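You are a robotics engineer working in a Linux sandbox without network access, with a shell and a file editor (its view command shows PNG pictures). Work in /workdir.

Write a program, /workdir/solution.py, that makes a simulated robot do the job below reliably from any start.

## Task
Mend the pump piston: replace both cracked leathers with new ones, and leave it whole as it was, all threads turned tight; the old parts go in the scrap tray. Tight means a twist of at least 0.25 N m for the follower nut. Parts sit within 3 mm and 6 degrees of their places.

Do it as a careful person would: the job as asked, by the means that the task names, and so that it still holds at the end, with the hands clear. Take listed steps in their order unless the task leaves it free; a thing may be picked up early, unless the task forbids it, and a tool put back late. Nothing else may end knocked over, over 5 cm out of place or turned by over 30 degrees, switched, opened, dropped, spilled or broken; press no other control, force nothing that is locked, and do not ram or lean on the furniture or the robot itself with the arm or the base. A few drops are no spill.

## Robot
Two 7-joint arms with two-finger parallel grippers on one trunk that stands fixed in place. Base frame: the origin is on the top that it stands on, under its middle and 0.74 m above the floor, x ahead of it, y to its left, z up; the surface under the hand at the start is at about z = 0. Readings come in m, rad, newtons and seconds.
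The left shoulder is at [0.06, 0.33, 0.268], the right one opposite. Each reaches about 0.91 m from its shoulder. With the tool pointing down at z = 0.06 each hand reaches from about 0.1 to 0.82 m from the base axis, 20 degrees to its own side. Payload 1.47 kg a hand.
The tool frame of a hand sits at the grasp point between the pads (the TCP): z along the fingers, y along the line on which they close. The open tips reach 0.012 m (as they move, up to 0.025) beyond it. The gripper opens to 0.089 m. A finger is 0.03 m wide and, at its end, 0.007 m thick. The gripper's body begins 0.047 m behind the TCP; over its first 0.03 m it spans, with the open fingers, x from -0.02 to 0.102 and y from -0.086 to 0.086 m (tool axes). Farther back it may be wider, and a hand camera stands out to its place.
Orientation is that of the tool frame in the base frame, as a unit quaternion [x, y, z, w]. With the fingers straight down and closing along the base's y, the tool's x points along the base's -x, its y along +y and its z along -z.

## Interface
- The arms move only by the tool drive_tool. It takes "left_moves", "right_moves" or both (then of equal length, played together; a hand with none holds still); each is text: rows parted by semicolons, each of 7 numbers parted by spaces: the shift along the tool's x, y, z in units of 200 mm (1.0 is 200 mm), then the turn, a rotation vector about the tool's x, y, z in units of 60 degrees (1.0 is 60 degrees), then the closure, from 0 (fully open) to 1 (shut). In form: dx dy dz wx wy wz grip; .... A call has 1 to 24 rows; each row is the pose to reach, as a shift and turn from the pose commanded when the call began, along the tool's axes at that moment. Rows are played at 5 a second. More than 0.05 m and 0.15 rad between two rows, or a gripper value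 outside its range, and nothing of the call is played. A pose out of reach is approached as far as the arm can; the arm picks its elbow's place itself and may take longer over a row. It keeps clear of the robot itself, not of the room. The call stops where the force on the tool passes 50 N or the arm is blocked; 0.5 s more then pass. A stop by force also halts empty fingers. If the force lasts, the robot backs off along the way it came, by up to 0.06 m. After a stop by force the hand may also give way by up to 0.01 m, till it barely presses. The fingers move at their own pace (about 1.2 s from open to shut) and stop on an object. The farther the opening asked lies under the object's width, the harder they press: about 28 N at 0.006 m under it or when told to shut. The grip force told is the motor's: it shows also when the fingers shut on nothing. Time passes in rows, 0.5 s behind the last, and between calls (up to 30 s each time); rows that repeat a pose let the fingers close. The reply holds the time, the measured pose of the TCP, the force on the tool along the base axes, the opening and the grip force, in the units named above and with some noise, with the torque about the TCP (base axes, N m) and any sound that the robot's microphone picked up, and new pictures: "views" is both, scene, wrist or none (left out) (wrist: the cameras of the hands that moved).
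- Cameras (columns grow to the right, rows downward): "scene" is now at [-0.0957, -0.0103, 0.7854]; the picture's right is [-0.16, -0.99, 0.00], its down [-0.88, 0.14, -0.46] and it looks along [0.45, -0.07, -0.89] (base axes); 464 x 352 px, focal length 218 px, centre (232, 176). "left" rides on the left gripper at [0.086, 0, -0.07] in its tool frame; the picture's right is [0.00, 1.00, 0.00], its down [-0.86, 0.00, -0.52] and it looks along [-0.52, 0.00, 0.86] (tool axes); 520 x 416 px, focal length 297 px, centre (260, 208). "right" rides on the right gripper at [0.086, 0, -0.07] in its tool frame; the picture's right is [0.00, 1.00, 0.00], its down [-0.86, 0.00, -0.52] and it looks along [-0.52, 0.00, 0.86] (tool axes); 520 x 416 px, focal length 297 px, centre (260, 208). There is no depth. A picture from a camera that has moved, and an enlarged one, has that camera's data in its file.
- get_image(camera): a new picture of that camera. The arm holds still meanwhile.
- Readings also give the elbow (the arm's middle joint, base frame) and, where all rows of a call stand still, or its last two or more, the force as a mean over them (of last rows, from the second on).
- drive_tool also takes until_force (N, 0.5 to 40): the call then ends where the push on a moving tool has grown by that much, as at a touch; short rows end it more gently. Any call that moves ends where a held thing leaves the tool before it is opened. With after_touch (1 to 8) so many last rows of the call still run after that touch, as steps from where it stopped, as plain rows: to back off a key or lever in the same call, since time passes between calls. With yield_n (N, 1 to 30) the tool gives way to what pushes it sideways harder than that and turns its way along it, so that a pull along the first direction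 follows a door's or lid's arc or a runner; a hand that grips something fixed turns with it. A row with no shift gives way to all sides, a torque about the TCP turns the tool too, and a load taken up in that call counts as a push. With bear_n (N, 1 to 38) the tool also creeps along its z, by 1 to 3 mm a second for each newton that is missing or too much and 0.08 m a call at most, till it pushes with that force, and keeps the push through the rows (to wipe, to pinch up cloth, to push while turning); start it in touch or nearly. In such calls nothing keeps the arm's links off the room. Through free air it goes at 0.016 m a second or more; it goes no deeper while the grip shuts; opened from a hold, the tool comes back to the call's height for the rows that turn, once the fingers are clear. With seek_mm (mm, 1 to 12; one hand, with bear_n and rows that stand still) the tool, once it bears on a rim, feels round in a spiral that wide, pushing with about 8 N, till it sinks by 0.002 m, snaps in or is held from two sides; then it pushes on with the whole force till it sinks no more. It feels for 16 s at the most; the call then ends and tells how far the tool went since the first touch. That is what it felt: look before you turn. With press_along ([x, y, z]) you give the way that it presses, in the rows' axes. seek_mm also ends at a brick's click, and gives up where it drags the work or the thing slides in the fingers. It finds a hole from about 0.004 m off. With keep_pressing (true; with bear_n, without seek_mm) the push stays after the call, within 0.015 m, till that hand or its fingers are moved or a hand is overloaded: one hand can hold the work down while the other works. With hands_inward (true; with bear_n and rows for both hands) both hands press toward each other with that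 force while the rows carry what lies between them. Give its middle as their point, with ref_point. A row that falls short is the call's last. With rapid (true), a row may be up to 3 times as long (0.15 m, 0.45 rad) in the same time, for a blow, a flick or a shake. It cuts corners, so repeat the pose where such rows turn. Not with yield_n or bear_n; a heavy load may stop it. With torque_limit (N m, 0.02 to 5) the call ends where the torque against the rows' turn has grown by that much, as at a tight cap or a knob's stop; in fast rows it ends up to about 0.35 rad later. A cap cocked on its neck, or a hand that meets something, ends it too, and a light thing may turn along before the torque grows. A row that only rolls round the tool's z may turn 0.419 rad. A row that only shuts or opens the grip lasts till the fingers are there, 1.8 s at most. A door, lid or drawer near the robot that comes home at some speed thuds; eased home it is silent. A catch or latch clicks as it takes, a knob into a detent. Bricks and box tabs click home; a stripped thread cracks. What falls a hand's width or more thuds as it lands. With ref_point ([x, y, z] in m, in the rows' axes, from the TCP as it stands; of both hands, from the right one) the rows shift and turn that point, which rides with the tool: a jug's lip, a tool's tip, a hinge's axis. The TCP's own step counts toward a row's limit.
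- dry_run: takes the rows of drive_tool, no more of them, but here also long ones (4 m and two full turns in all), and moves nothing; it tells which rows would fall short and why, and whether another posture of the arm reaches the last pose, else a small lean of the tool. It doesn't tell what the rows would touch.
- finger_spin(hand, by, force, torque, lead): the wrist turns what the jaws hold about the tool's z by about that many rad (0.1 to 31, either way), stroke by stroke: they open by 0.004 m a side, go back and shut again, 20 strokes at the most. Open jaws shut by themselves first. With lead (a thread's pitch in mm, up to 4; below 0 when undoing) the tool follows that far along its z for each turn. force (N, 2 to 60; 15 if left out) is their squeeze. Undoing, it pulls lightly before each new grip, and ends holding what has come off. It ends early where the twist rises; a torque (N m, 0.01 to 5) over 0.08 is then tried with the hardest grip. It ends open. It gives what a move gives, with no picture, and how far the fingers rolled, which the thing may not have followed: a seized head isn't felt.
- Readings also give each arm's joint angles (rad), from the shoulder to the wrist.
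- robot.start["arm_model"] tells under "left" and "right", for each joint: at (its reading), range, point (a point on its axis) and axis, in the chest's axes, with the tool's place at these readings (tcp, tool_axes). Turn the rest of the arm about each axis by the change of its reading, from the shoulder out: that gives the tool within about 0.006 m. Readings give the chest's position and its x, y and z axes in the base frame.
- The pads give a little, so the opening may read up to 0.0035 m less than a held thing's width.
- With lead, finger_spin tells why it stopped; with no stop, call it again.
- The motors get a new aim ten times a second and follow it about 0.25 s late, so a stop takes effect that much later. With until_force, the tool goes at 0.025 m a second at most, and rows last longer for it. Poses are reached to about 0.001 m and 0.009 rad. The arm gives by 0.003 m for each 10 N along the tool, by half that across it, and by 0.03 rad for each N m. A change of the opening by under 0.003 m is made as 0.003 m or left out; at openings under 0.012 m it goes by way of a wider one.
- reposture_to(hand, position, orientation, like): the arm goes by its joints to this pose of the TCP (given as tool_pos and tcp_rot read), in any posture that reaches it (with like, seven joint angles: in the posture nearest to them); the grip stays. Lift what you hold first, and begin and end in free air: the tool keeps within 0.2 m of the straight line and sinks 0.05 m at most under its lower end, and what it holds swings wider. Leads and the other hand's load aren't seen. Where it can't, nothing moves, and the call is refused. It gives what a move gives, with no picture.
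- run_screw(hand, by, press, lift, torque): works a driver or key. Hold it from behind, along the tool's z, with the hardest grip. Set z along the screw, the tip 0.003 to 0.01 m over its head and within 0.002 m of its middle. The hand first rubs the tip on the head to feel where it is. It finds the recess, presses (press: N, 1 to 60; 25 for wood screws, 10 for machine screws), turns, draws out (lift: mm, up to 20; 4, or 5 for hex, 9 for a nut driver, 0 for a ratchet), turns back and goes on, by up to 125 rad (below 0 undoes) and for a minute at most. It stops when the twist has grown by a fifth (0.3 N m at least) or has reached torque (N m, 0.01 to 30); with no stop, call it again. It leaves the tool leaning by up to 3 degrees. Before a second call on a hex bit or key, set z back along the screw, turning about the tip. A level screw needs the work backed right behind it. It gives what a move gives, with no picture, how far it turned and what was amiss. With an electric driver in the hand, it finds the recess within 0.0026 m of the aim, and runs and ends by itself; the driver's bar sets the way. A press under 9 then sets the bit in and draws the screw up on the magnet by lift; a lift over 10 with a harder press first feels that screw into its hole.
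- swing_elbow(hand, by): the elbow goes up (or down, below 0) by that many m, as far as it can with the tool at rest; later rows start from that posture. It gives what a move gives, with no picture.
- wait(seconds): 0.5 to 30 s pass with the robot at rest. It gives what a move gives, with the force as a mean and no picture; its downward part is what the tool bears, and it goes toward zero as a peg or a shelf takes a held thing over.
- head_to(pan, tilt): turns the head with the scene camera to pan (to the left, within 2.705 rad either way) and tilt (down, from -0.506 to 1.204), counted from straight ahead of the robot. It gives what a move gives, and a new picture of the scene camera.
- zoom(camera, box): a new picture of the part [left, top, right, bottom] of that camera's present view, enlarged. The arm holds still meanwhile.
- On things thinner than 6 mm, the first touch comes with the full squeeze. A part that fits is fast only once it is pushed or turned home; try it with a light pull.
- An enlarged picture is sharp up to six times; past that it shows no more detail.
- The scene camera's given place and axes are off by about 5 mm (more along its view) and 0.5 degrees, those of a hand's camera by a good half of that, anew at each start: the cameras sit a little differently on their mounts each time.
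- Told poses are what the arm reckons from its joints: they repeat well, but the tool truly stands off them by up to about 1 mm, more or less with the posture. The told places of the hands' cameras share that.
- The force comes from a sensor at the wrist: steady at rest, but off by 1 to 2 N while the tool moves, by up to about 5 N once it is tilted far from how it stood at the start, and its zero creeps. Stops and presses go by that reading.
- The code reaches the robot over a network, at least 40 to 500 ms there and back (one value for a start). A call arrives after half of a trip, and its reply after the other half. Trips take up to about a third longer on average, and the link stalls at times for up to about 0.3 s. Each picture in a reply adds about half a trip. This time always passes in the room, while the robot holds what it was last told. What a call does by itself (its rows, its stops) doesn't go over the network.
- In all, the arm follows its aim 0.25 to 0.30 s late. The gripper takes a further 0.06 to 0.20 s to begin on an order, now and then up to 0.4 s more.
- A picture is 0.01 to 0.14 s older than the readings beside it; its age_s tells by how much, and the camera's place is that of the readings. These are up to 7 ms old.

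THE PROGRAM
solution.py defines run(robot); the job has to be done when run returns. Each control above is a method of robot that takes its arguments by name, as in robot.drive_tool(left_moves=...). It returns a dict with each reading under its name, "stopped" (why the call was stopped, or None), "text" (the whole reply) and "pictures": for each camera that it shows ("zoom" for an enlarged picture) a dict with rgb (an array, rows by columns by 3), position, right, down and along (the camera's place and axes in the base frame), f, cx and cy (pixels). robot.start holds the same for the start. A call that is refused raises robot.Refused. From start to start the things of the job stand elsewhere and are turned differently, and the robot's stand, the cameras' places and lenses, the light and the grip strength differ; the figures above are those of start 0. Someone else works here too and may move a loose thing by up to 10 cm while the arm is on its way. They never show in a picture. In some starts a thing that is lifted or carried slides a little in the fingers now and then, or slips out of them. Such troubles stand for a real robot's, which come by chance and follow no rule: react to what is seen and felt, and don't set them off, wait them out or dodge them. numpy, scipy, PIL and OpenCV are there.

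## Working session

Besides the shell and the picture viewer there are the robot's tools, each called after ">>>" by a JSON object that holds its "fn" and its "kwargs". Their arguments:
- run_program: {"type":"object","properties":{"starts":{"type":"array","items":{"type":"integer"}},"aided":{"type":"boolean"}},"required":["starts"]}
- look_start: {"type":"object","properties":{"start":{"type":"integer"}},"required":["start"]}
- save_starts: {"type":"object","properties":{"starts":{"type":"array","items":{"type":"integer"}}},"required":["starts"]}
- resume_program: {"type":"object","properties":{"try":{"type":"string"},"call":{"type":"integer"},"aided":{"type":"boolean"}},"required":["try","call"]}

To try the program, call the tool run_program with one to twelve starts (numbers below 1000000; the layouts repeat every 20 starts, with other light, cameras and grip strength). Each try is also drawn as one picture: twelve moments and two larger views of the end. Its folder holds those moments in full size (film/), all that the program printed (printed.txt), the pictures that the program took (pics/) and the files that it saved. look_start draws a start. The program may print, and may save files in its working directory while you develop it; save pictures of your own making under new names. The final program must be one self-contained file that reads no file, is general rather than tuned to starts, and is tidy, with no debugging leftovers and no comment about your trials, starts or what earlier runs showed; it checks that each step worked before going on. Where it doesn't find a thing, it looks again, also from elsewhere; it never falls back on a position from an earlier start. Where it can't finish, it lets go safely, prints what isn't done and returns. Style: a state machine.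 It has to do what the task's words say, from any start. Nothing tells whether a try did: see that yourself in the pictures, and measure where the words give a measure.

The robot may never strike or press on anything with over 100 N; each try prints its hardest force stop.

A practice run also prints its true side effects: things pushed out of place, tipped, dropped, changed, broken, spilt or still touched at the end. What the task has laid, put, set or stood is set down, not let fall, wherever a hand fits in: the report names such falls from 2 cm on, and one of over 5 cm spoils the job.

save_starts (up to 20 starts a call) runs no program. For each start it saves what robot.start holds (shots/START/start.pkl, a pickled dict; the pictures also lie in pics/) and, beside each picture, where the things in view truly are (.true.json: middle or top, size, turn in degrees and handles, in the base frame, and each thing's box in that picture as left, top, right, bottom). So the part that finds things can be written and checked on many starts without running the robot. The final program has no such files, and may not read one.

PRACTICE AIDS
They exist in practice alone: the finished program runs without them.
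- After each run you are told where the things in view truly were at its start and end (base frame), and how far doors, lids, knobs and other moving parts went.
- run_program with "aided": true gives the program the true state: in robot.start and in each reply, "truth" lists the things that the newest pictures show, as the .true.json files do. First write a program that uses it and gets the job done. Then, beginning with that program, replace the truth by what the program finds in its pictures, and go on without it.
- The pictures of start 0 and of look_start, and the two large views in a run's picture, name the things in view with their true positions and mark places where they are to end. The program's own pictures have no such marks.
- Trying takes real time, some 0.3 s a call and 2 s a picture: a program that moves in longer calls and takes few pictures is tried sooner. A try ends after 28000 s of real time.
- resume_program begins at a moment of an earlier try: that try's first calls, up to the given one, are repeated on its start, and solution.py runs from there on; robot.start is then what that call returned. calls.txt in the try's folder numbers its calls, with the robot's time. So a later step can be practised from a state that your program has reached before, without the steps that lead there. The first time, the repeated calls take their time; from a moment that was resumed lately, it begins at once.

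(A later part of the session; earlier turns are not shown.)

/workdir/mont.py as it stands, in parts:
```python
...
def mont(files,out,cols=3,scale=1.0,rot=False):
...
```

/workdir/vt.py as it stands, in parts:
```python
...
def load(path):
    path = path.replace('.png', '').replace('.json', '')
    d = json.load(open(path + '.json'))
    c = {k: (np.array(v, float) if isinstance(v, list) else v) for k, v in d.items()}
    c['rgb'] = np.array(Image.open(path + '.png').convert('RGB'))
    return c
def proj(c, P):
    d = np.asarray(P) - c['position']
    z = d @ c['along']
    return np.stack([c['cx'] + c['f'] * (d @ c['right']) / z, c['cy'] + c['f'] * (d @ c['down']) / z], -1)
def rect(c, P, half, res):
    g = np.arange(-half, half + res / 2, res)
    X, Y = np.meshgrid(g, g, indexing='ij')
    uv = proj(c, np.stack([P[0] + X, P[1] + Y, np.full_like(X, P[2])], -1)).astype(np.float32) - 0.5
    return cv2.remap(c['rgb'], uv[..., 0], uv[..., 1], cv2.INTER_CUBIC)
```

```bash
cd /workdir && ls && cat lib.py && echo ------- && cat e1.py && echo ------ && cat vt.py && cat mont.py && ls runs
```

```text
e1.py
lib.py
mont.py
pics
runs
shots
solution.py
start0
tab.py
vt.py
import numpy as np, cv2
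from scipy.spatial.transform import Rotation as Rot
from PIL import Image

def down(yaw=0.0, lean=0.0):
    """tool pointing down, turned by yaw about base z; lean about tool y"""
    return Rot.from_euler('z', yaw) * Rot.from_quat([0, 1, 0, 0]) * Rot.from_euler('y', lean)

class Arm:
    def __init__(s, robot, side):
        s.robot, s.side = robot, side
        s.take(robot.start)
        s.grip = 0.0 if s.gap > 0.085 else 1.0
    def take(s, r):
        s.r = r
        s.p = np.array(r[s.side + '_tool_pos']); s.R = Rot.from_quat(r[s.side + '_tcp_rot'])
        s.gap = r[s.side + '_finger_gap']; s.f = np.array(r[s.side + '_contact_force'])
        s.t = np.array(r[s.side + '_ft_torque']); s.q = np.array(r[s.side + '_joint angles'])
        return r
    def row(s, p, R, g):
        d = s.R.inv().apply(np.array(p) - s.p) / 0.2
        w = (s.R.inv() * R).as_rotvec() / np.radians(60)
        return ' '.join('%.5f' % v for v in [*d, *w, g])
    def drive(s, rows, **kw):
        return s.take(s.robot.drive_tool(**{s.side + '_moves': '; '.join(rows)}, **kw))
    def go(s, p, R=None, g=None, step=0.04, hold=0, **kw):
        R = s.R if R is None else R
        if g is not None: s.grip = g
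        p = np.array(p, float)
        while True:
            w = (s.R.inv() * R).as_rotvec()
            n = max(1, int(np.ceil(max(np.linalg.norm(p - s.p) / step, np.linalg.norm(w) / 0.14))))
            m = min(n, 24 - hold)
            rows = [s.row(s.p + (p - s.p) * k / n, s.R * Rot.from_rotvec(w * k / n), s.grip) for k in range(1, m + 1)]
            rows += [rows[-1]] * hold
            r = s.drive(rows, **kw)
            if m == n or r['stopped']: return r
    def say(s, tag=''):
        print(tag, 't=%.1f' % s.r['clock'], s.p, np.round(s.R.as_euler('zyx', degrees=True), 1), 'gap', s.gap, 'F', s.f, 'T', s.t, 'gf', s.r[s.side + '_grip_force'], 'q', s.q, s.r['stopped'])

def proj(c, P):
    d = np.array(P) - c['position']
    z = d @ c['along']
    return np.array([c['cx'] + c['f'] * (d @ c['right']) / z, c['cy'] + c['f'] * (d @ c['down']) / z]), z
def zoom_at(robot, cam, c, P, half):
    uv, z = proj(c, P)
    h = c['f'] * half / z
    H, W = c['rgb'].shape[:2]
    box = [max(0, uv[0] - h * 1.25), max(0, uv[1] - h), min(W, uv[0] + h * 1.25), min(H, uv[1] + h)]
    r = robot.zoom(camera=cam, box=[int(round(b)) for b in box])
    return r['pictures']['zoom']
def extra(r):
    keys = ('clock', 'left_', 'right_', 'chest', 'head')
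    return ' | '.join(l for l in r['text'].split('\n') if not l.startswith(keys))
def tr(r, names=('follower nut', 'spacer ring', 'new leather', 'cracked leather')):
    for t in r.get('truth') or []:
        if t['name'] in names: print('      ', t['name'], t['centre'], t['yaw'], t['tilt'], t['foot_top_z'])
def G(gap): return float(np.clip(1 - gap / 0.0889, 0, 1))
def tip(gap): return float(np.interp(gap, [0, .018, .027, .036, .044, .053, .062, .0707, .080, .089], [.0247, .0255, .0254, .0247, .024, .0226, .0209, .0188, .016, .0125]))
def look(robot, A, P=None, half=0.035, names=('follower nut', 'spacer ring', 'new leather', 'cracked leather')):
    r = robot.get_image(camera=A.side); tr(r, names); c = r['pictures'][A.side]
    if P is not None: zoom_at(robot, A.side, c, P, half)
def shut(A, g=1.0):
    A.grip = g
    A.drive([A.row(A.p, A.R, g)] * 3)
def rel(A, d, w=(0, 0, 0), n=1, hold=0, **kw):
    rows = [' '.join('%.5f' % v for v in [*(np.array(d) * k / n / 0.2), *(np.array(w) * k / n / np.radians(60)), A.grip]) for k in range(1, n + 1)]
    return A.drive(rows + rows[-1:] * hold, **kw)
-------
import json
def run(robot):
    L = Arm(robot, 'left'); R = Arm(robot, 'right')
    for A, s in ((L, 1), (R, -1)):
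        A.go([min(A.p[0], 0.33), A.p[1], 0.45]); A.go([0.25, s * 0.32, 0.55])
        A.take(robot.reposture_to(hand=A.side, position=[0.25, s * 0.32, 0.55], orientation=list(down(s * 1.0).as_quat()), like=[1.15, -0.7, -0.31, 1.51, -0.27, 2.29, -1.4])); A.say(); print(A.r[A.side + '_elbow'])
    r = robot.head_to(pan=0, tilt=1.1); c = r['pictures']['scene']
    json.dump(r['truth'], open('truth.json', 'w'))
    for y in (-0.27, 0.15):
        zoom_at(robot, 'scene', c, [0.25, y, 0.03], 0.25)
    R.go([0.26, -0.12, 0.36], down(-np.pi / 2, 0.5)); R.say()
    robot.get_image(camera='right')
    R.go([0.22, 0.05, 0.33], down(-np.pi, 0.3)); R.say()
    robot.get_image(camera='right')
    X = [t['centre'] for t in r['truth'] if t['name'] == 'follower nut'][0]
    R.go([X[0], X[1], 0.24], down(-np.pi / 2)); R.say()
    c = robot.get_image(camera='right')['pictures']['right']
    zoom_at(robot, 'right', c, [X[0], X[1], 0.151], 0.04)
------
import json, numpy as np, cv2
from PIL import Image
def load(path):
    path = path.replace('.png', '').replace('.json', '')
    d = json.load(open(path + '.json'))
    c = {k: (np.array(v, float) if isinstance(v, list) else v) for k, v in d.items()}
    c['rgb'] = np.array(Image.open(path + '.png').convert('RGB'))
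    return c
def proj(c, P):
    d = np.asarray(P) - c['position']
    z = d @ c['along']
    return np.stack([c['cx'] + c['f'] * (d @ c['right']) / z, c['cy'] + c['f'] * (d @ c['down']) / z], -1)
def rect(c, P, half, res):
    g = np.arange(-half, half + res / 2, res)
    X, Y = np.meshgrid(g, g, indexing='ij')
    uv = proj(c, np.stack([P[0] + X, P[1] + Y, np.full_like(X, P[2])], -1)).astype(np.float32) - 0.5
    return cv2.remap(c['rgb'], uv[..., 0], uv[..., 1], cv2.INTER_CUBIC)
import sys
from PIL import Image, ImageDraw
def mont(files,out,cols=3,scale=1.0,rot=False):
    ims=[Image.open(f).convert('RGB') for f in files]
    if rot: ims=[i.rotate(180) for i in ims]
    w=max(i.width for i in ims);h=max(i.height for i in ims)
    W=Image.new('RGB',(w*min(cols,len(ims)),h*((len(ims)+cols-1)//cols)))
    for k,(i,f) in enumerate(zip(ims,files)):
        W.paste(i,(w*(k%cols),h*(k//cols)))
        ImageDraw.Draw(W).text((w*(k%cols)+3,h*(k//cols)+3),f.split('/')[-1],fill=(0,255,255))
    if scale!=1: W=W.resize((int(W.width*scale),int(W.height*scale)),Image.LANCZOS)
    W.save(out)
if __name__=='__main__':
    a=sys.argv[1:]
    mont(a[3:],a[0],int(a[1]),float(a[2]))
002_start1
003_start2
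004_start2
005_start2
006_start2
007_start2
008_start2
009_start2
010_start2
011_start2
012_start2
014_start0
014_start17
014_start18
014_start6
015_start0
015_start1
015_start10
015_start11
015_start2
015_start3
015_start4
015_start5
015_start6
015_start7
015_start8
015_start9
```

```bash
cd /workdir && ls runs/015_start0 runs/015_start0/pics && cat runs/015_start0/truth.json | head -c 3000 && cat runs/015_start0/printed.txt | head -30; cat shots/0/pics/000_scene.true.json | head -c 4000
```

```text
runs/015_start0:
calls.txt
film
film.png
pics
printed.txt
solution.py
truth.json

runs/015_start0/pics:
000_left.json
000_left.png
000_right.json
000_right.png
000_scene.json
000_scene.png
008_scene.json
008_scene.png
009_zoom.json
009_zoom.png
010_zoom.json
010_zoom.png
012_right.json
012_right.png
015_right.json
015_right.png
017_right.json
017_right.png
018_zoom.json
018_zoom.png
[{"name": "spacer ring", "centre": [0.276, -0.092, 0.117], "size": [0.043, 0.043, 0.027], "yaw": -45.0, "tilt": 0, "foot_top_z": [0.104, 0.131]}, {"name": "new leather", "centre": [0.211, 0.091, 0.008], "size": [0.051, 0.051, 0.016], "yaw": -125.0, "tilt": 0, "foot_top_z": [0.0, 0.016]}, {"name": "new leather", "centre": [0.143, 0.022, 0.008], "size": [0.051, 0.051, 0.016], "yaw": 151.0, "tilt": 0, "foot_top_z": [0.0, 0.016]}, {"name": "follower nut", "centre": [0.276, -0.092, 0.143], "size": [0.042, 0.042, 0.016], "yaw": -45.0, "tilt": 0, "foot_top_z": [0.135, 0.151]}, {"name": "cracked leather", "centre": [0.276, -0.092, 0.096], "size": [0.051, 0.051, 0.016], "yaw": -45.0, "tilt": 0, "foot_top_z": [0.088, 0.104]}, {"name": "cracked leather", "centre": [0.276, -0.092, 0.127], "size": [0.051, 0.051, 0.016], "yaw": -45.0, "tilt": 0, "foot_top_z": [0.119, 0.135]}, {"name": "scrap tray", "top": [0.46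, -0.262, 0.004], "size": [0.154, 0.104], "yaw": -48.0}] t=7.5 [0.2503 0.3195 0.55  ] [ 1.228e+02  1.000e-01 -1.799e+02] gap 0.0889 F [ 0.1 -0.2 -0.2] T [0.03 0.01 0.  ] gf 0.1 q [ 1.126 -0.73  -0.346  1.548 -0.302  2.271 -1.475] None
[0.0081, 0.4809, 0.5191]
 t=12.1 [ 0.2496 -0.3196  0.5498] [-1.227e+02 -1.000e-01  1.798e+02] gap 0.0889 F [ 0.5 -0.2  0.3] T [0.03 0.07 0.01] gf 0.1 q [ 1.126 -0.728 -0.346  1.546 -0.3    2.274 -1.477] None
[0.0079, -0.4799, 0.52]
 t=16.0 [ 0.2602 -0.1203  0.3605] [-9.020e+01 -1.000e-01 -1.516e+02] gap 0.0889 F [ 0.3 -0.5  0. ] T [0.05 0.02 0.01] gf 0.0 q [ 0.935 -0.96  -0.276  2.508  0.147  1.236 -0.862] None
 t=19.3 [0.221  0.0507 0.3321] [   0.3   17.5 -179.7] gap 0.0889 F [0.7 0.4 0.3] T [-0.05  0.1   0.01] gf 0.2 q [ 0.258 -0.522  0.852  2.107  0.127  1.241  1.044] None
 t=22.6 [ 0.2757 -0.0917  0.2392] [ -90.2   -0.2 -179.9] gap 0.0889 F [0.3 0.2 0.2] T [-0.02  0.04  0.01] gf 0.0 q [ 0.667 -0.525  0.141  2.491  0.082  1.175 -0.815] None
{"time_s": 0.0, "things": [{"name": "spacer ring", "centre": [0.276, -0.092, 0.117], "size": [0.043, 0.043, 0.027], "yaw": -45.0, "tilt": 0, "foot_top_z": [0.104, 0.131]}, {"name": "new leather", "centre": [0.211, 0.091, 0.008], "size": [0.051, 0.051, 0.016], "yaw": -125.0, "tilt": 0, "foot_top_z": [0.0, 0.016], "box": [187, 198, 201, 212]}, {"name": "new leather", "centre": [0.143, 0.022, 0.008], "size": [0.051, 0.051, 0.016], "yaw": 151.0, "tilt": 0, "foot_top_z": [0.0, 0.016], "box": [207, 213, 221, 227]}, {"name": "follower nut", "centre": [0.276, -0.092, 0.143], "size": [0.042, 0.042, 0.016], "yaw": -45.0, "tilt": 0, "foot_top_z": [0.135, 0.151], "box": [233, 160, 245, 172]}, {"name": "cracked leather", "centre": [0.276, -0.092, 0.096], "size": [0.051, 0.051, 0.016], "yaw": -45.0, "tilt": 0, "foot_top_z":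 [0.088, 0.104], "box": [232, 172, 246, 180]}, {"name": "cracked leather", "centre": [0.276, -0.092, 0.127], "size": [0.051, 0.051, 0.016], "yaw": -45.0, "tilt": 0, "foot_top_z": [0.119, 0.135], "box": [232, 165, 246, 176]}, {"name": "scrap tray", "top": [0.46, -0.262, 0.004], "size": [0.154, 0.104], "yaw": -48.0}, {"name": "leaflet", "centre": [0.501, 0.016, 0.133], "size": [0.42, 0.193, 0.265], "yaw": -47.0, "tilt": 0, "foot_top_z": [0.0, 0.265], "box": [139, 59, 251, 188]}, {"name": "scrap tray", "centre": [0.46, -0.262, 0.014], "size": [0.16, 0.11, 0.028], "yaw": -48.0, "tilt": 0, "foot_top_z": [0.0, 0.028], "box": [249, 122, 289, 159]}]}
```

```bash
cd /workdir && python3 mont.py pics/m.png 4 0.9 runs/015_start{0,1,6,8}/pics/008_scene.png runs/015_start{0,1,6,8}/pics/009_zoom.png runs/015_start{0,1,6,8}/pics/010_zoom.png; python3 mont.py pics/m2.png 4 0.8 runs/015_start{0,1,6,8}/pics/012_right.png runs/015_start{0,1,6,8}/pics/015_right.png runs/015_start{0,1,6,8}/pics/018_zoom.png; cat runs/015_start0/pics/009_zoom.json
```

```text
{"position": [-0.0952, 0.0, 0.7851], "right": [0.0005, -1.0, 0.0], "down": [-0.8903, -0.0004, -0.4554], "along": [0.4554, 0.0002, -0.8903], "f": 585.8, "cx": 41.2, "cy": 150.5, "age_s": 0.042}Traceback (most recent call last):
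  File "/workdir/mont.py", line 15, in <module>
    mont(a[3:],a[0],int(a[1]),float(a[2]))
    ~~~~^^^^^^^^^^^^^^^^^^^^^^^^^^^^^^^^^^
  File "/workdir/mont.py", line 4, in mont
    ims=[Image.open(f).convert('RGB') for f in files]
         ~~~~~~~~~~^^^
    fp = builtins.open(filename, "rb")
FileNotFoundError: [Errno 2] No such file or directory: 'runs/015_start6/pics/008_scene.png'
Traceback (most recent call last):
  File "/workdir/mont.py", line 15, in <module>
    mont(a[3:],a[0],int(a[1]),float(a[2]))
    ~~~~^^^^^^^^^^^^^^^^^^^^^^^^^^^^^^^^^^
  File "/workdir/mont.py", line 4, in mont
    ims=[Image.open(f).convert('RGB') for f in files]
         ~~~~~~~~~~^^^
FileNotFoundError: [Errno 2] No such file or directory: 'runs/015_start6/pics/012_right.png'
```

View /workdir/pics/m.png

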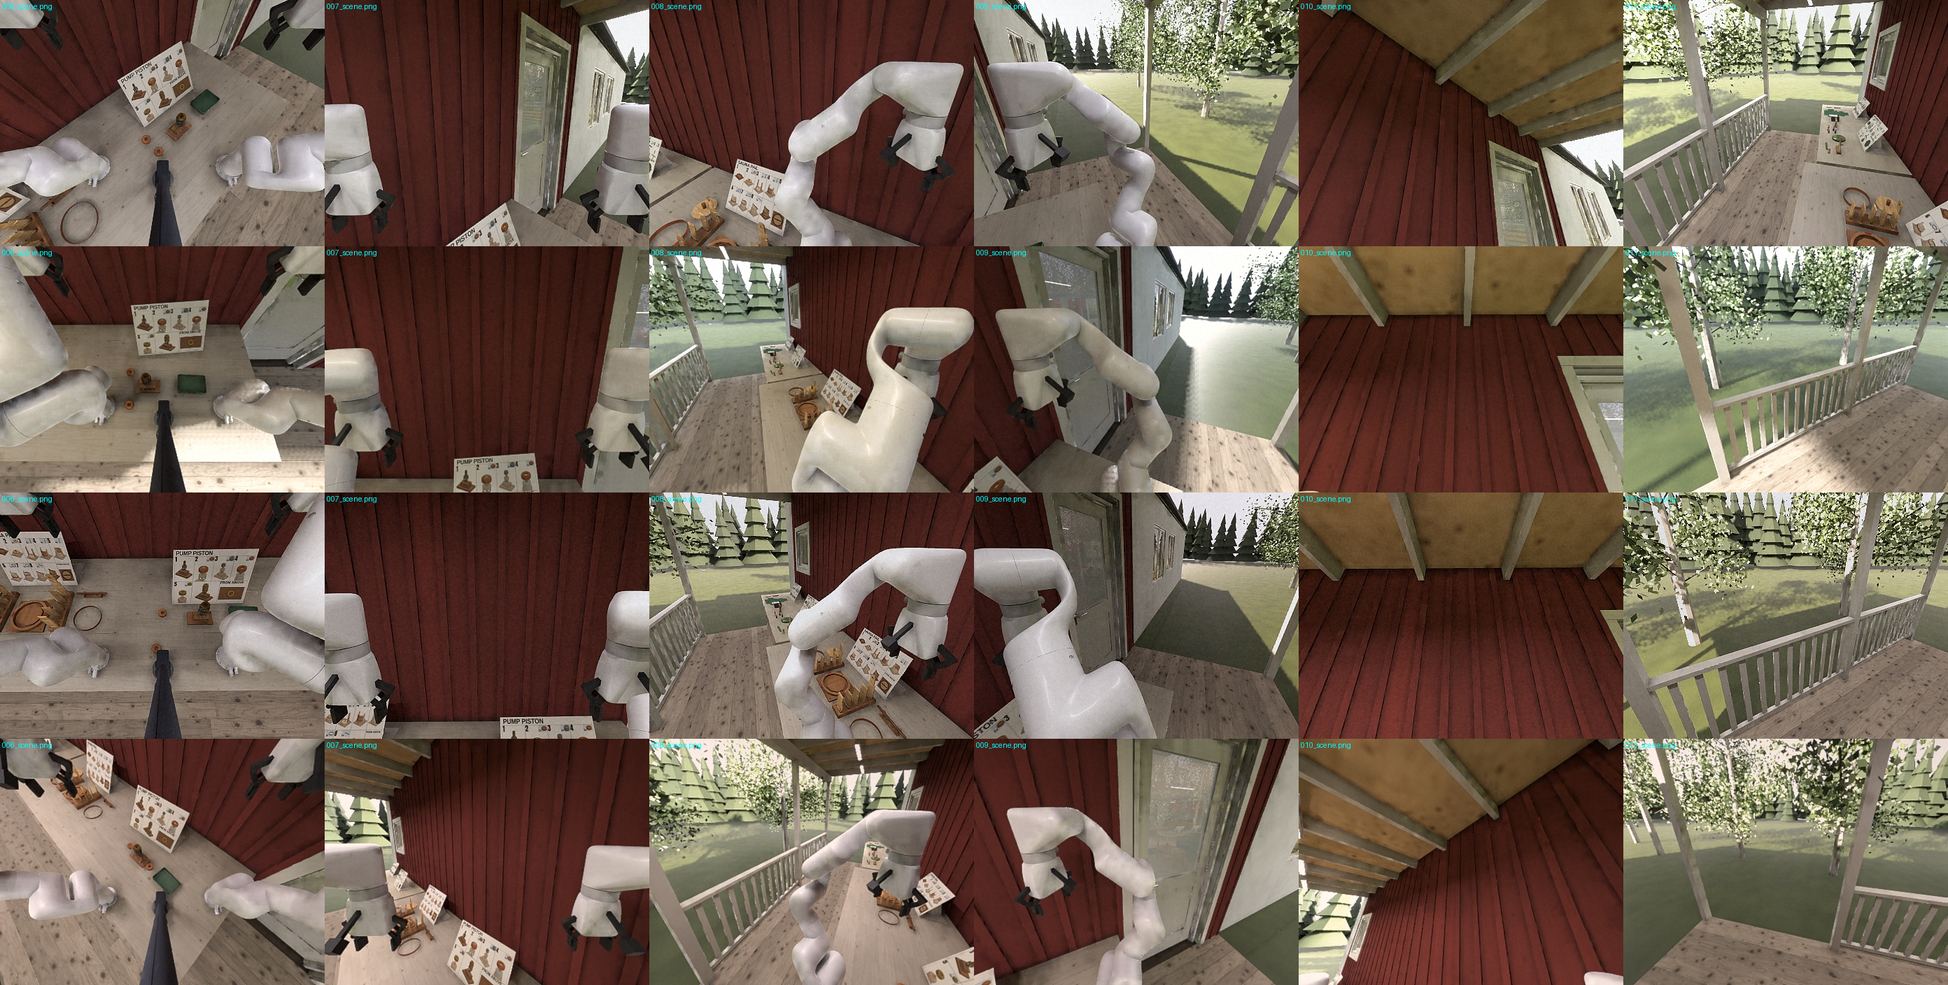

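View /workdir/pics/m2.png

```text
The path /workdir/pics/m2.png does not exist. Please provide a valid path.
```

```bash
cd /workdir && for s in 0 1 2 3 4 5 6 7 8 9 10 11; do echo $s $(ls runs/015_start$s/pics/*.png | xargs -n1 basename | grep -v ^000); done
cat > mk.py <<'E'
import glob, sys
from mont import mont
def pics(s, run='015'):
    return sorted(f for f in glob.glob(f'runs/{run}_start{s}/pics/*.png') if '/000_' not in f)
if __name__=='__main__':
    S=[0,1,6,8]
    mont([pics(s)[k] for k in (0,1,2) for s in S],'pics/m.png',4,1.0)
    mont([pics(s)[k] for k in (3,4,6) for s in S],'pics/m2.png',4,0.9)
E
python3 mk.py
```

```text
0 008_scene.png 009_zoom.png 010_zoom.png 012_right.png 015_right.png 017_right.png 018_zoom.png
1 008_scene.png 009_zoom.png 010_zoom.png 012_right.png 015_right.png 017_right.png 018_zoom.png
2 009_scene.png 010_zoom.png 011_zoom.png 013_right.png 016_right.png 018_right.png 019_zoom.png
3 008_scene.png 009_zoom.png 010_zoom.png 012_right.png 015_right.png 017_right.png 018_zoom.png
4 008_scene.png 009_zoom.png 010_zoom.png 012_right.png 015_right.png 017_right.png 018_zoom.png
5 008_scene.png 009_zoom.png 010_zoom.png 012_right.png 015_right.png 017_right.png 018_zoom.png
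6 009_scene.png 010_zoom.png 011_zoom.png 013_right.png 016_right.png 018_right.png 019_zoom.png
7 008_scene.png 009_zoom.png 010_zoom.png 012_right.png 015_right.png 017_right.png 018_zoom.png
8 008_scene.png 009_zoom.png 010_zoom.png 012_right.png 015_right.png 017_right.png 018_zoom.png
9 009_scene.png 010_zoom.png 011_zoom.png 013_right.png 016_right.png 018_right.png 019_zoom.png
10 009_scene.png 010_zoom.png 011_zoom.png 013_right.png 016_right.png 018_right.png 019_zoom.png
11 009_scene.png 010_zoom.png 011_zoom.png 013_right.png 016_right.png 018_right.png 019_zoom.png
```

View /workdir/pics/m.png

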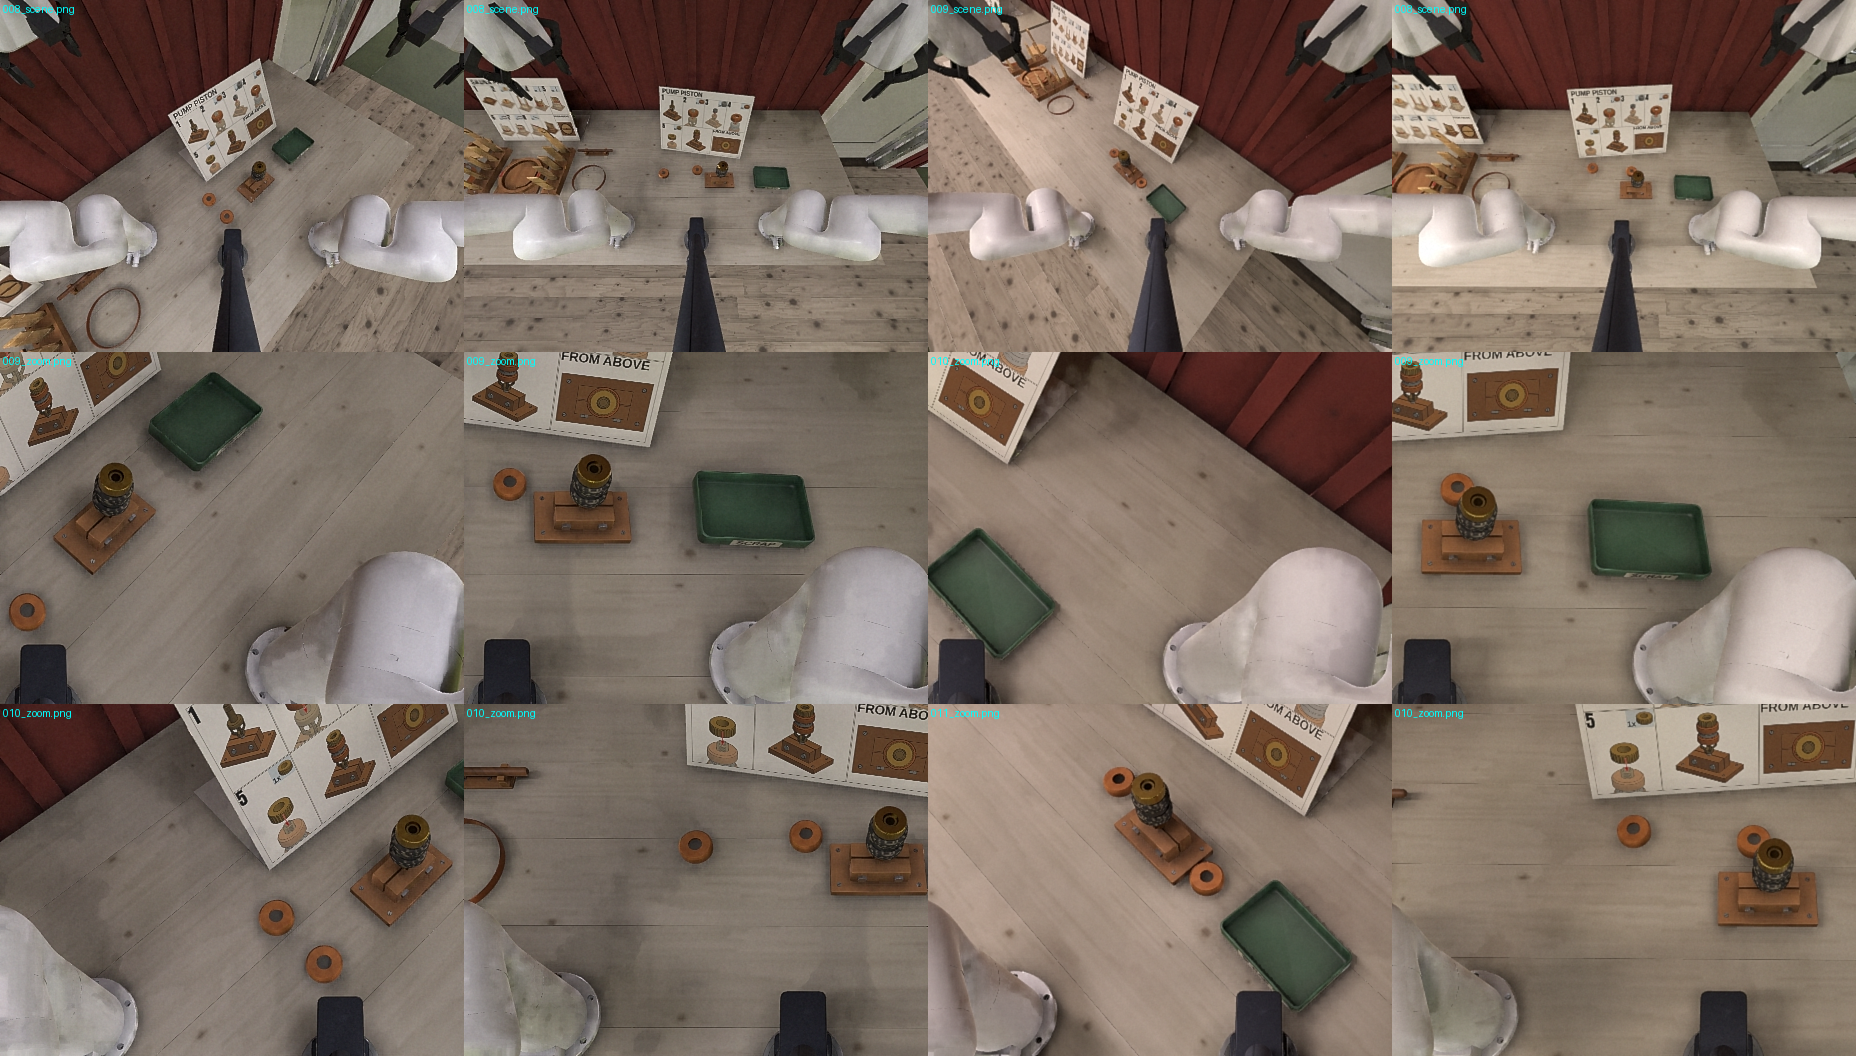

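View /workdir/pics/m2.png

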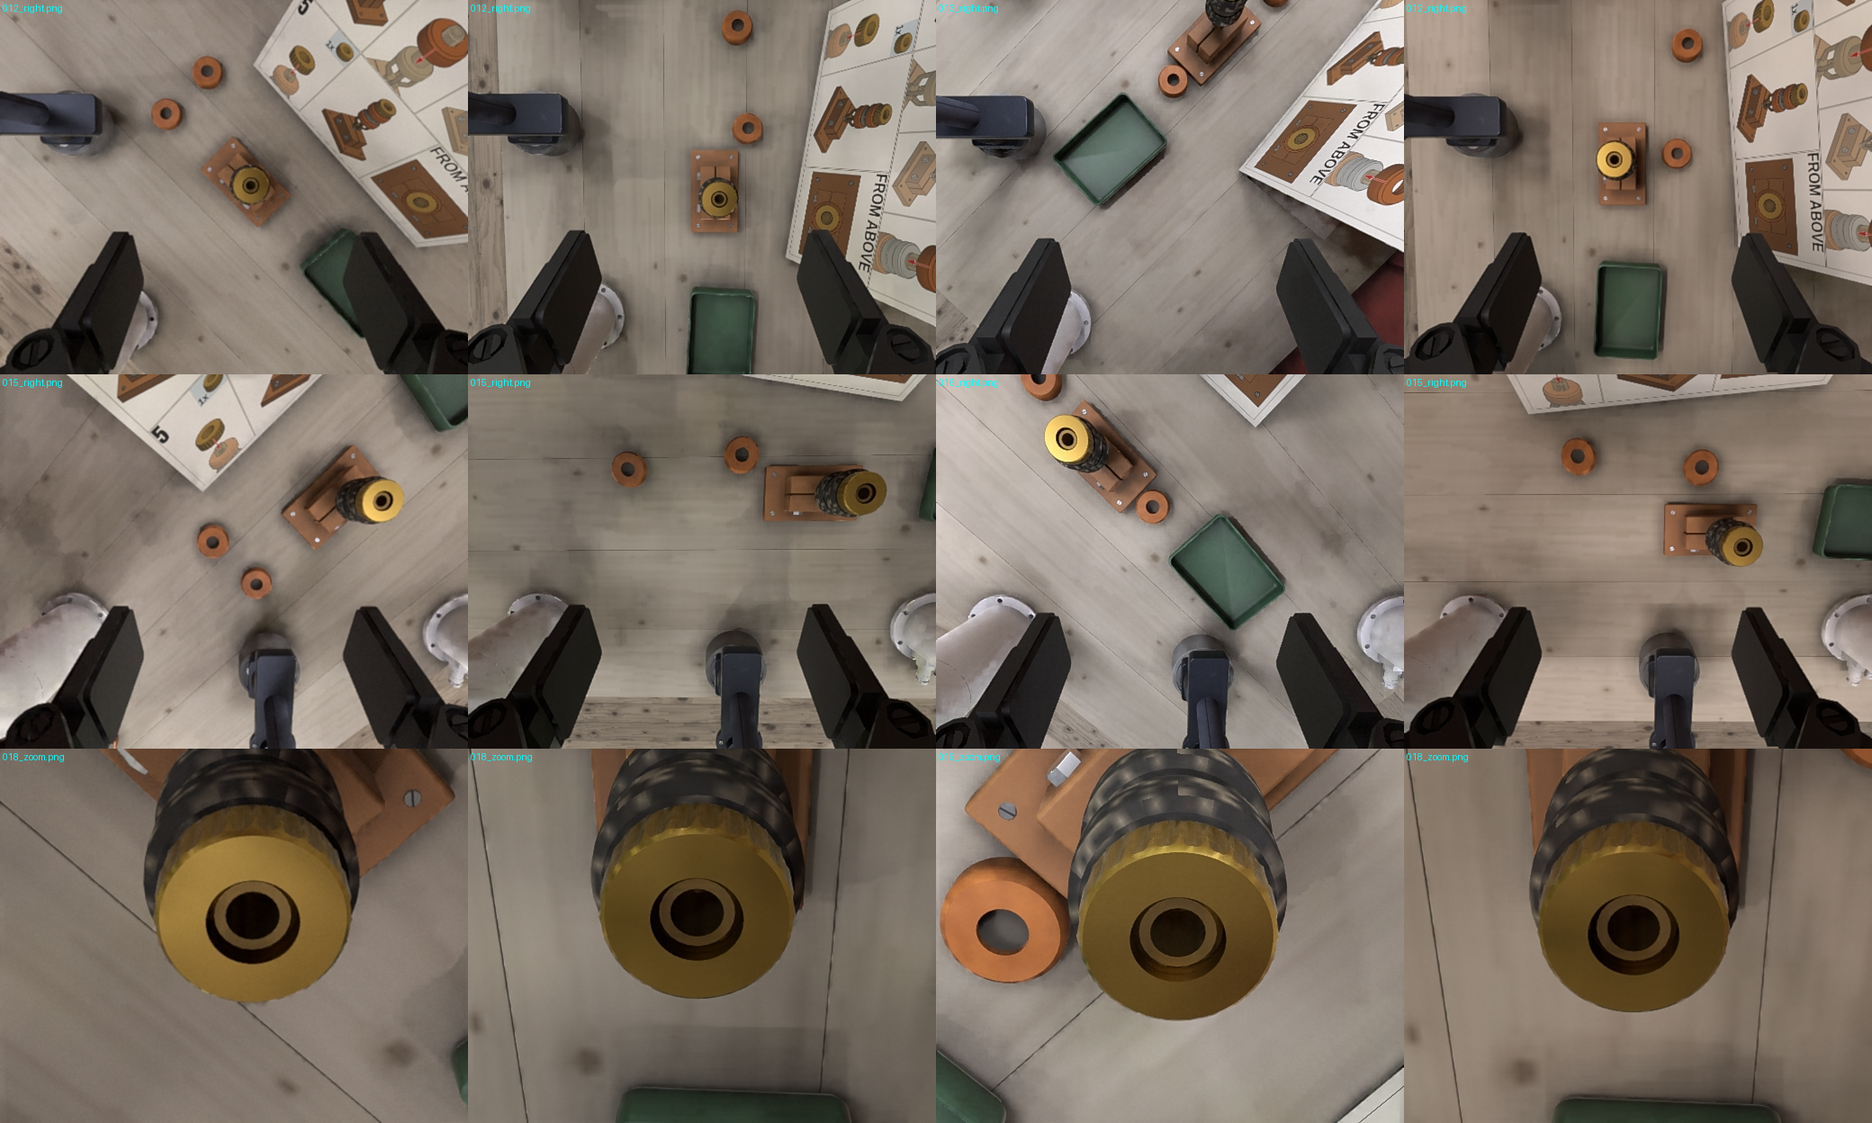

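```bash
cd /workdir && ls runs/008_start2/pics/*.png | xargs -n1 basename | tr '\n' ' '; echo; ls runs/009_start2/pics/*.png | xargs -n1 basename | tr '\n' ' '; python3 mont.py pics/m.png 5 0.75 $(ls runs/009_start2/pics/*zoom.png | tail -20)
```

```text
016_right.png 019_right.png 020_zoom.png 021_right.png 022_zoom.png 029_right.png 030_zoom.png 034_right.png 035_zoom.png 040_right.png 041_zoom.png 046_right.png 047_zoom.png 055_right.png 056_zoom.png 059_right.png 060_zoom.png 065_right.png 066_zoom.png 071_right.png 072_zoom.png 079_right.png 080_zoom.png 084_right.png 085_zoom.png 089_right.png 090_zoom.png 096_right.png 097_zoom.png 104_right.png 105_zoom.png 108_right.png 109_zoom.png 112_right.png 113_zoom.png 
111_zoom.png 115_right.png 117_zoom.png 123_right.png 124_zoom.png 128_right.png 132_right.png 136_right.png 141_right.png 143_right.png 147_right.png 148_zoom.png 155_right.png 156_zoom.png 159_right.png 164_right.png 168_right.png 172_right.png 174_right.png 179_right.png 180_zoom.png 186_right.png 187_zoom.png 191_right.png 193_right.png 197_right.png 198_zoom.png 204_right.png 205_zoom.png 209_right.png 213_right.png 217_right.png 221_right.png 224_right.png 227_right.png 229_right.png 230_zoom.png 
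```

View /workdir/pics/m.png

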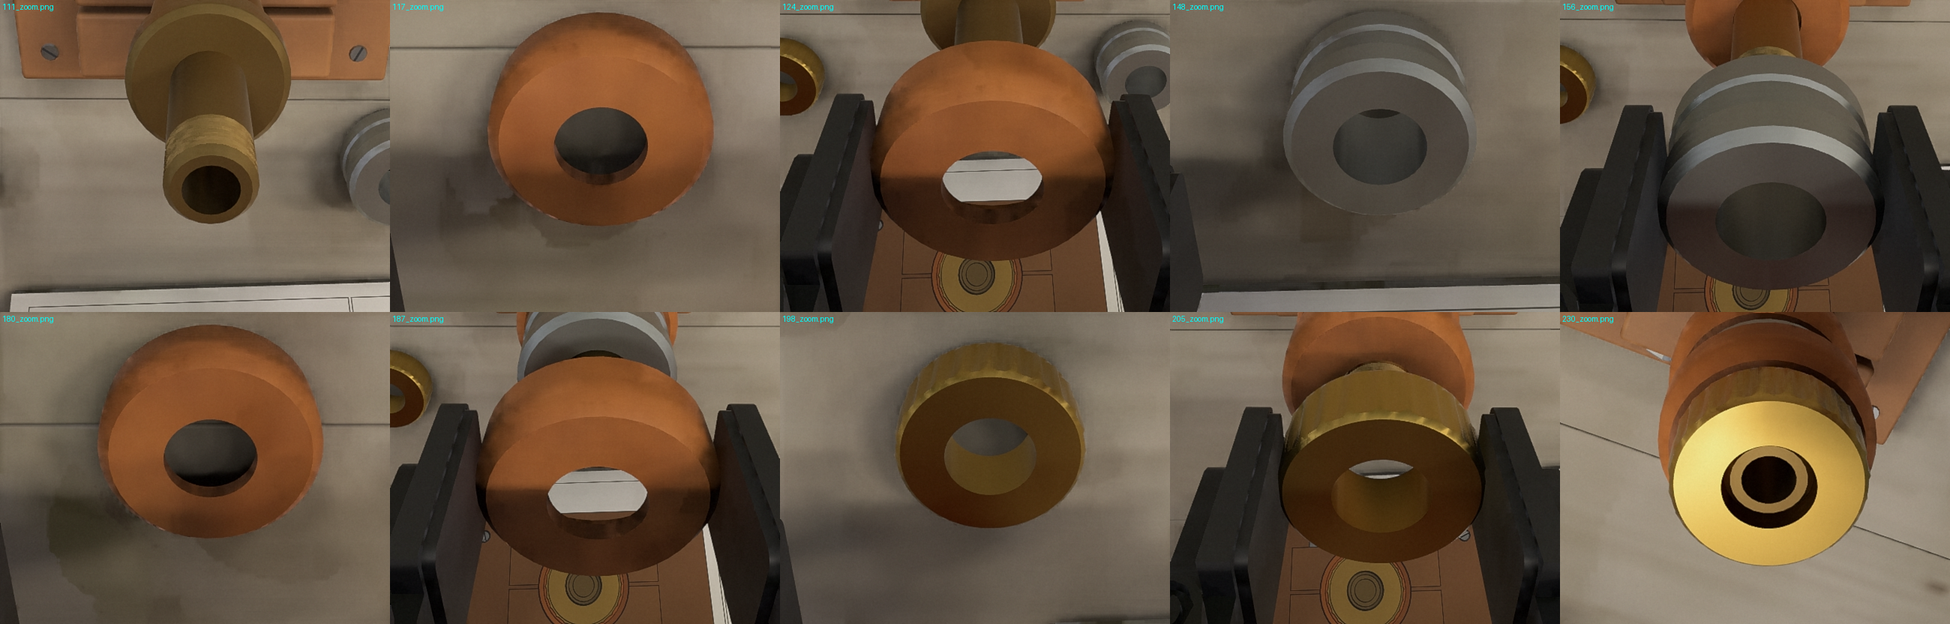

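```bash
cd /workdir && cat > t1.py <<'E'
import json, numpy as np, cv2
from vt import *
from mk import pics
from PIL import Image
out=[]
for s in (1,6):
    T=json.load(open(f'shots/{s}/pics/000_scene.true.json'))['things']
    L=[t for t in T if t['name']=='leaflet'][0]; print(L)
    c=load(pics(s)[0]); k=3
    im=cv2.resize(c['rgb'],None,fx=k,fy=k,interpolation=cv2.INTER_CUBIC)
    a=np.radians(L['yaw']); ex=np.array([np.cos(a),np.sin(a),0]); ey=np.array([-np.sin(a),np.cos(a),0]); C=np.array([*L['centre'][:2],0])
    if ey[:2]@C[:2]<0: ey=-ey
    for d,col in ((0.134,(255,0,0)),):
        P=[C+sx*0.21*ex+ey*(-0.0965+dd)+[0,0,z] for sx,dd,z in ((-1,0,0),(1,0,0),(1,d,0.265),(-1,d,0.265))]
        uv=proj(c,np.array(P))*k
        cv2.polylines(im,[uv.round().astype(np.int32)],True,col,1)
    m=uv.mean(0).astype(int); out.append(im[max(0,m[1]-200):max(0,m[1]-200)+400,m[0]-250:m[0]+250])
    N=[t for t in T if t['name']=='follower nut'][0]
    c=load(pics(s)[4]); r=rect(c,[N['centre'][0],N['centre'][1],0.012],0.1,0.0005)[:400,:400].copy()
    for g in range(0,400,20): r[g,::4]=255; r[::4,g]=255
    out.append(r)
Image.fromarray(np.hstack(out)).save('pics/m.png')
E
python3 t1.py; python3 mont.py pics/m2.png 4 0.9 runs/003_start2/pics/0[0-9][1-9]*.png; ls runs/003_start2/pics runs/004_start2/pics | grep png | tr '\n' ' '
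```

```text
{'name': 'leaflet', 'centre': [0.532, -0.033, 0.133], 'size': [0.42, 0.193, 0.265], 'yaw': -99.0, 'tilt': 0, 'foot_top_z': [0.0, 0.265], 'box': [137, 92, 233, 169]}
{'name': 'leaflet', 'centre': [0.583, 0.033, 0.133], 'size': [0.42, 0.193, 0.265], 'yaw': -129.0, 'tilt': 0, 'foot_top_z': [0.0, 0.265], 'box': [215, 69, 302, 171]}
000_left.png 000_right.png 000_scene.png 002_zoom.png 003_zoom.png 006_right.png 008_right.png 010_right.png 011_zoom.png 014_right.png 015_zoom.png 000_left.png 000_right.png 000_scene.png 003_left.png 004_zoom.png 005_zoom.png 006_zoom.png 008_zoom.png 009_zoom.png 010_zoom.png 012_left.png 013_zoom.png 015_zoom.png 019_left.png 020_zoom.png 
```

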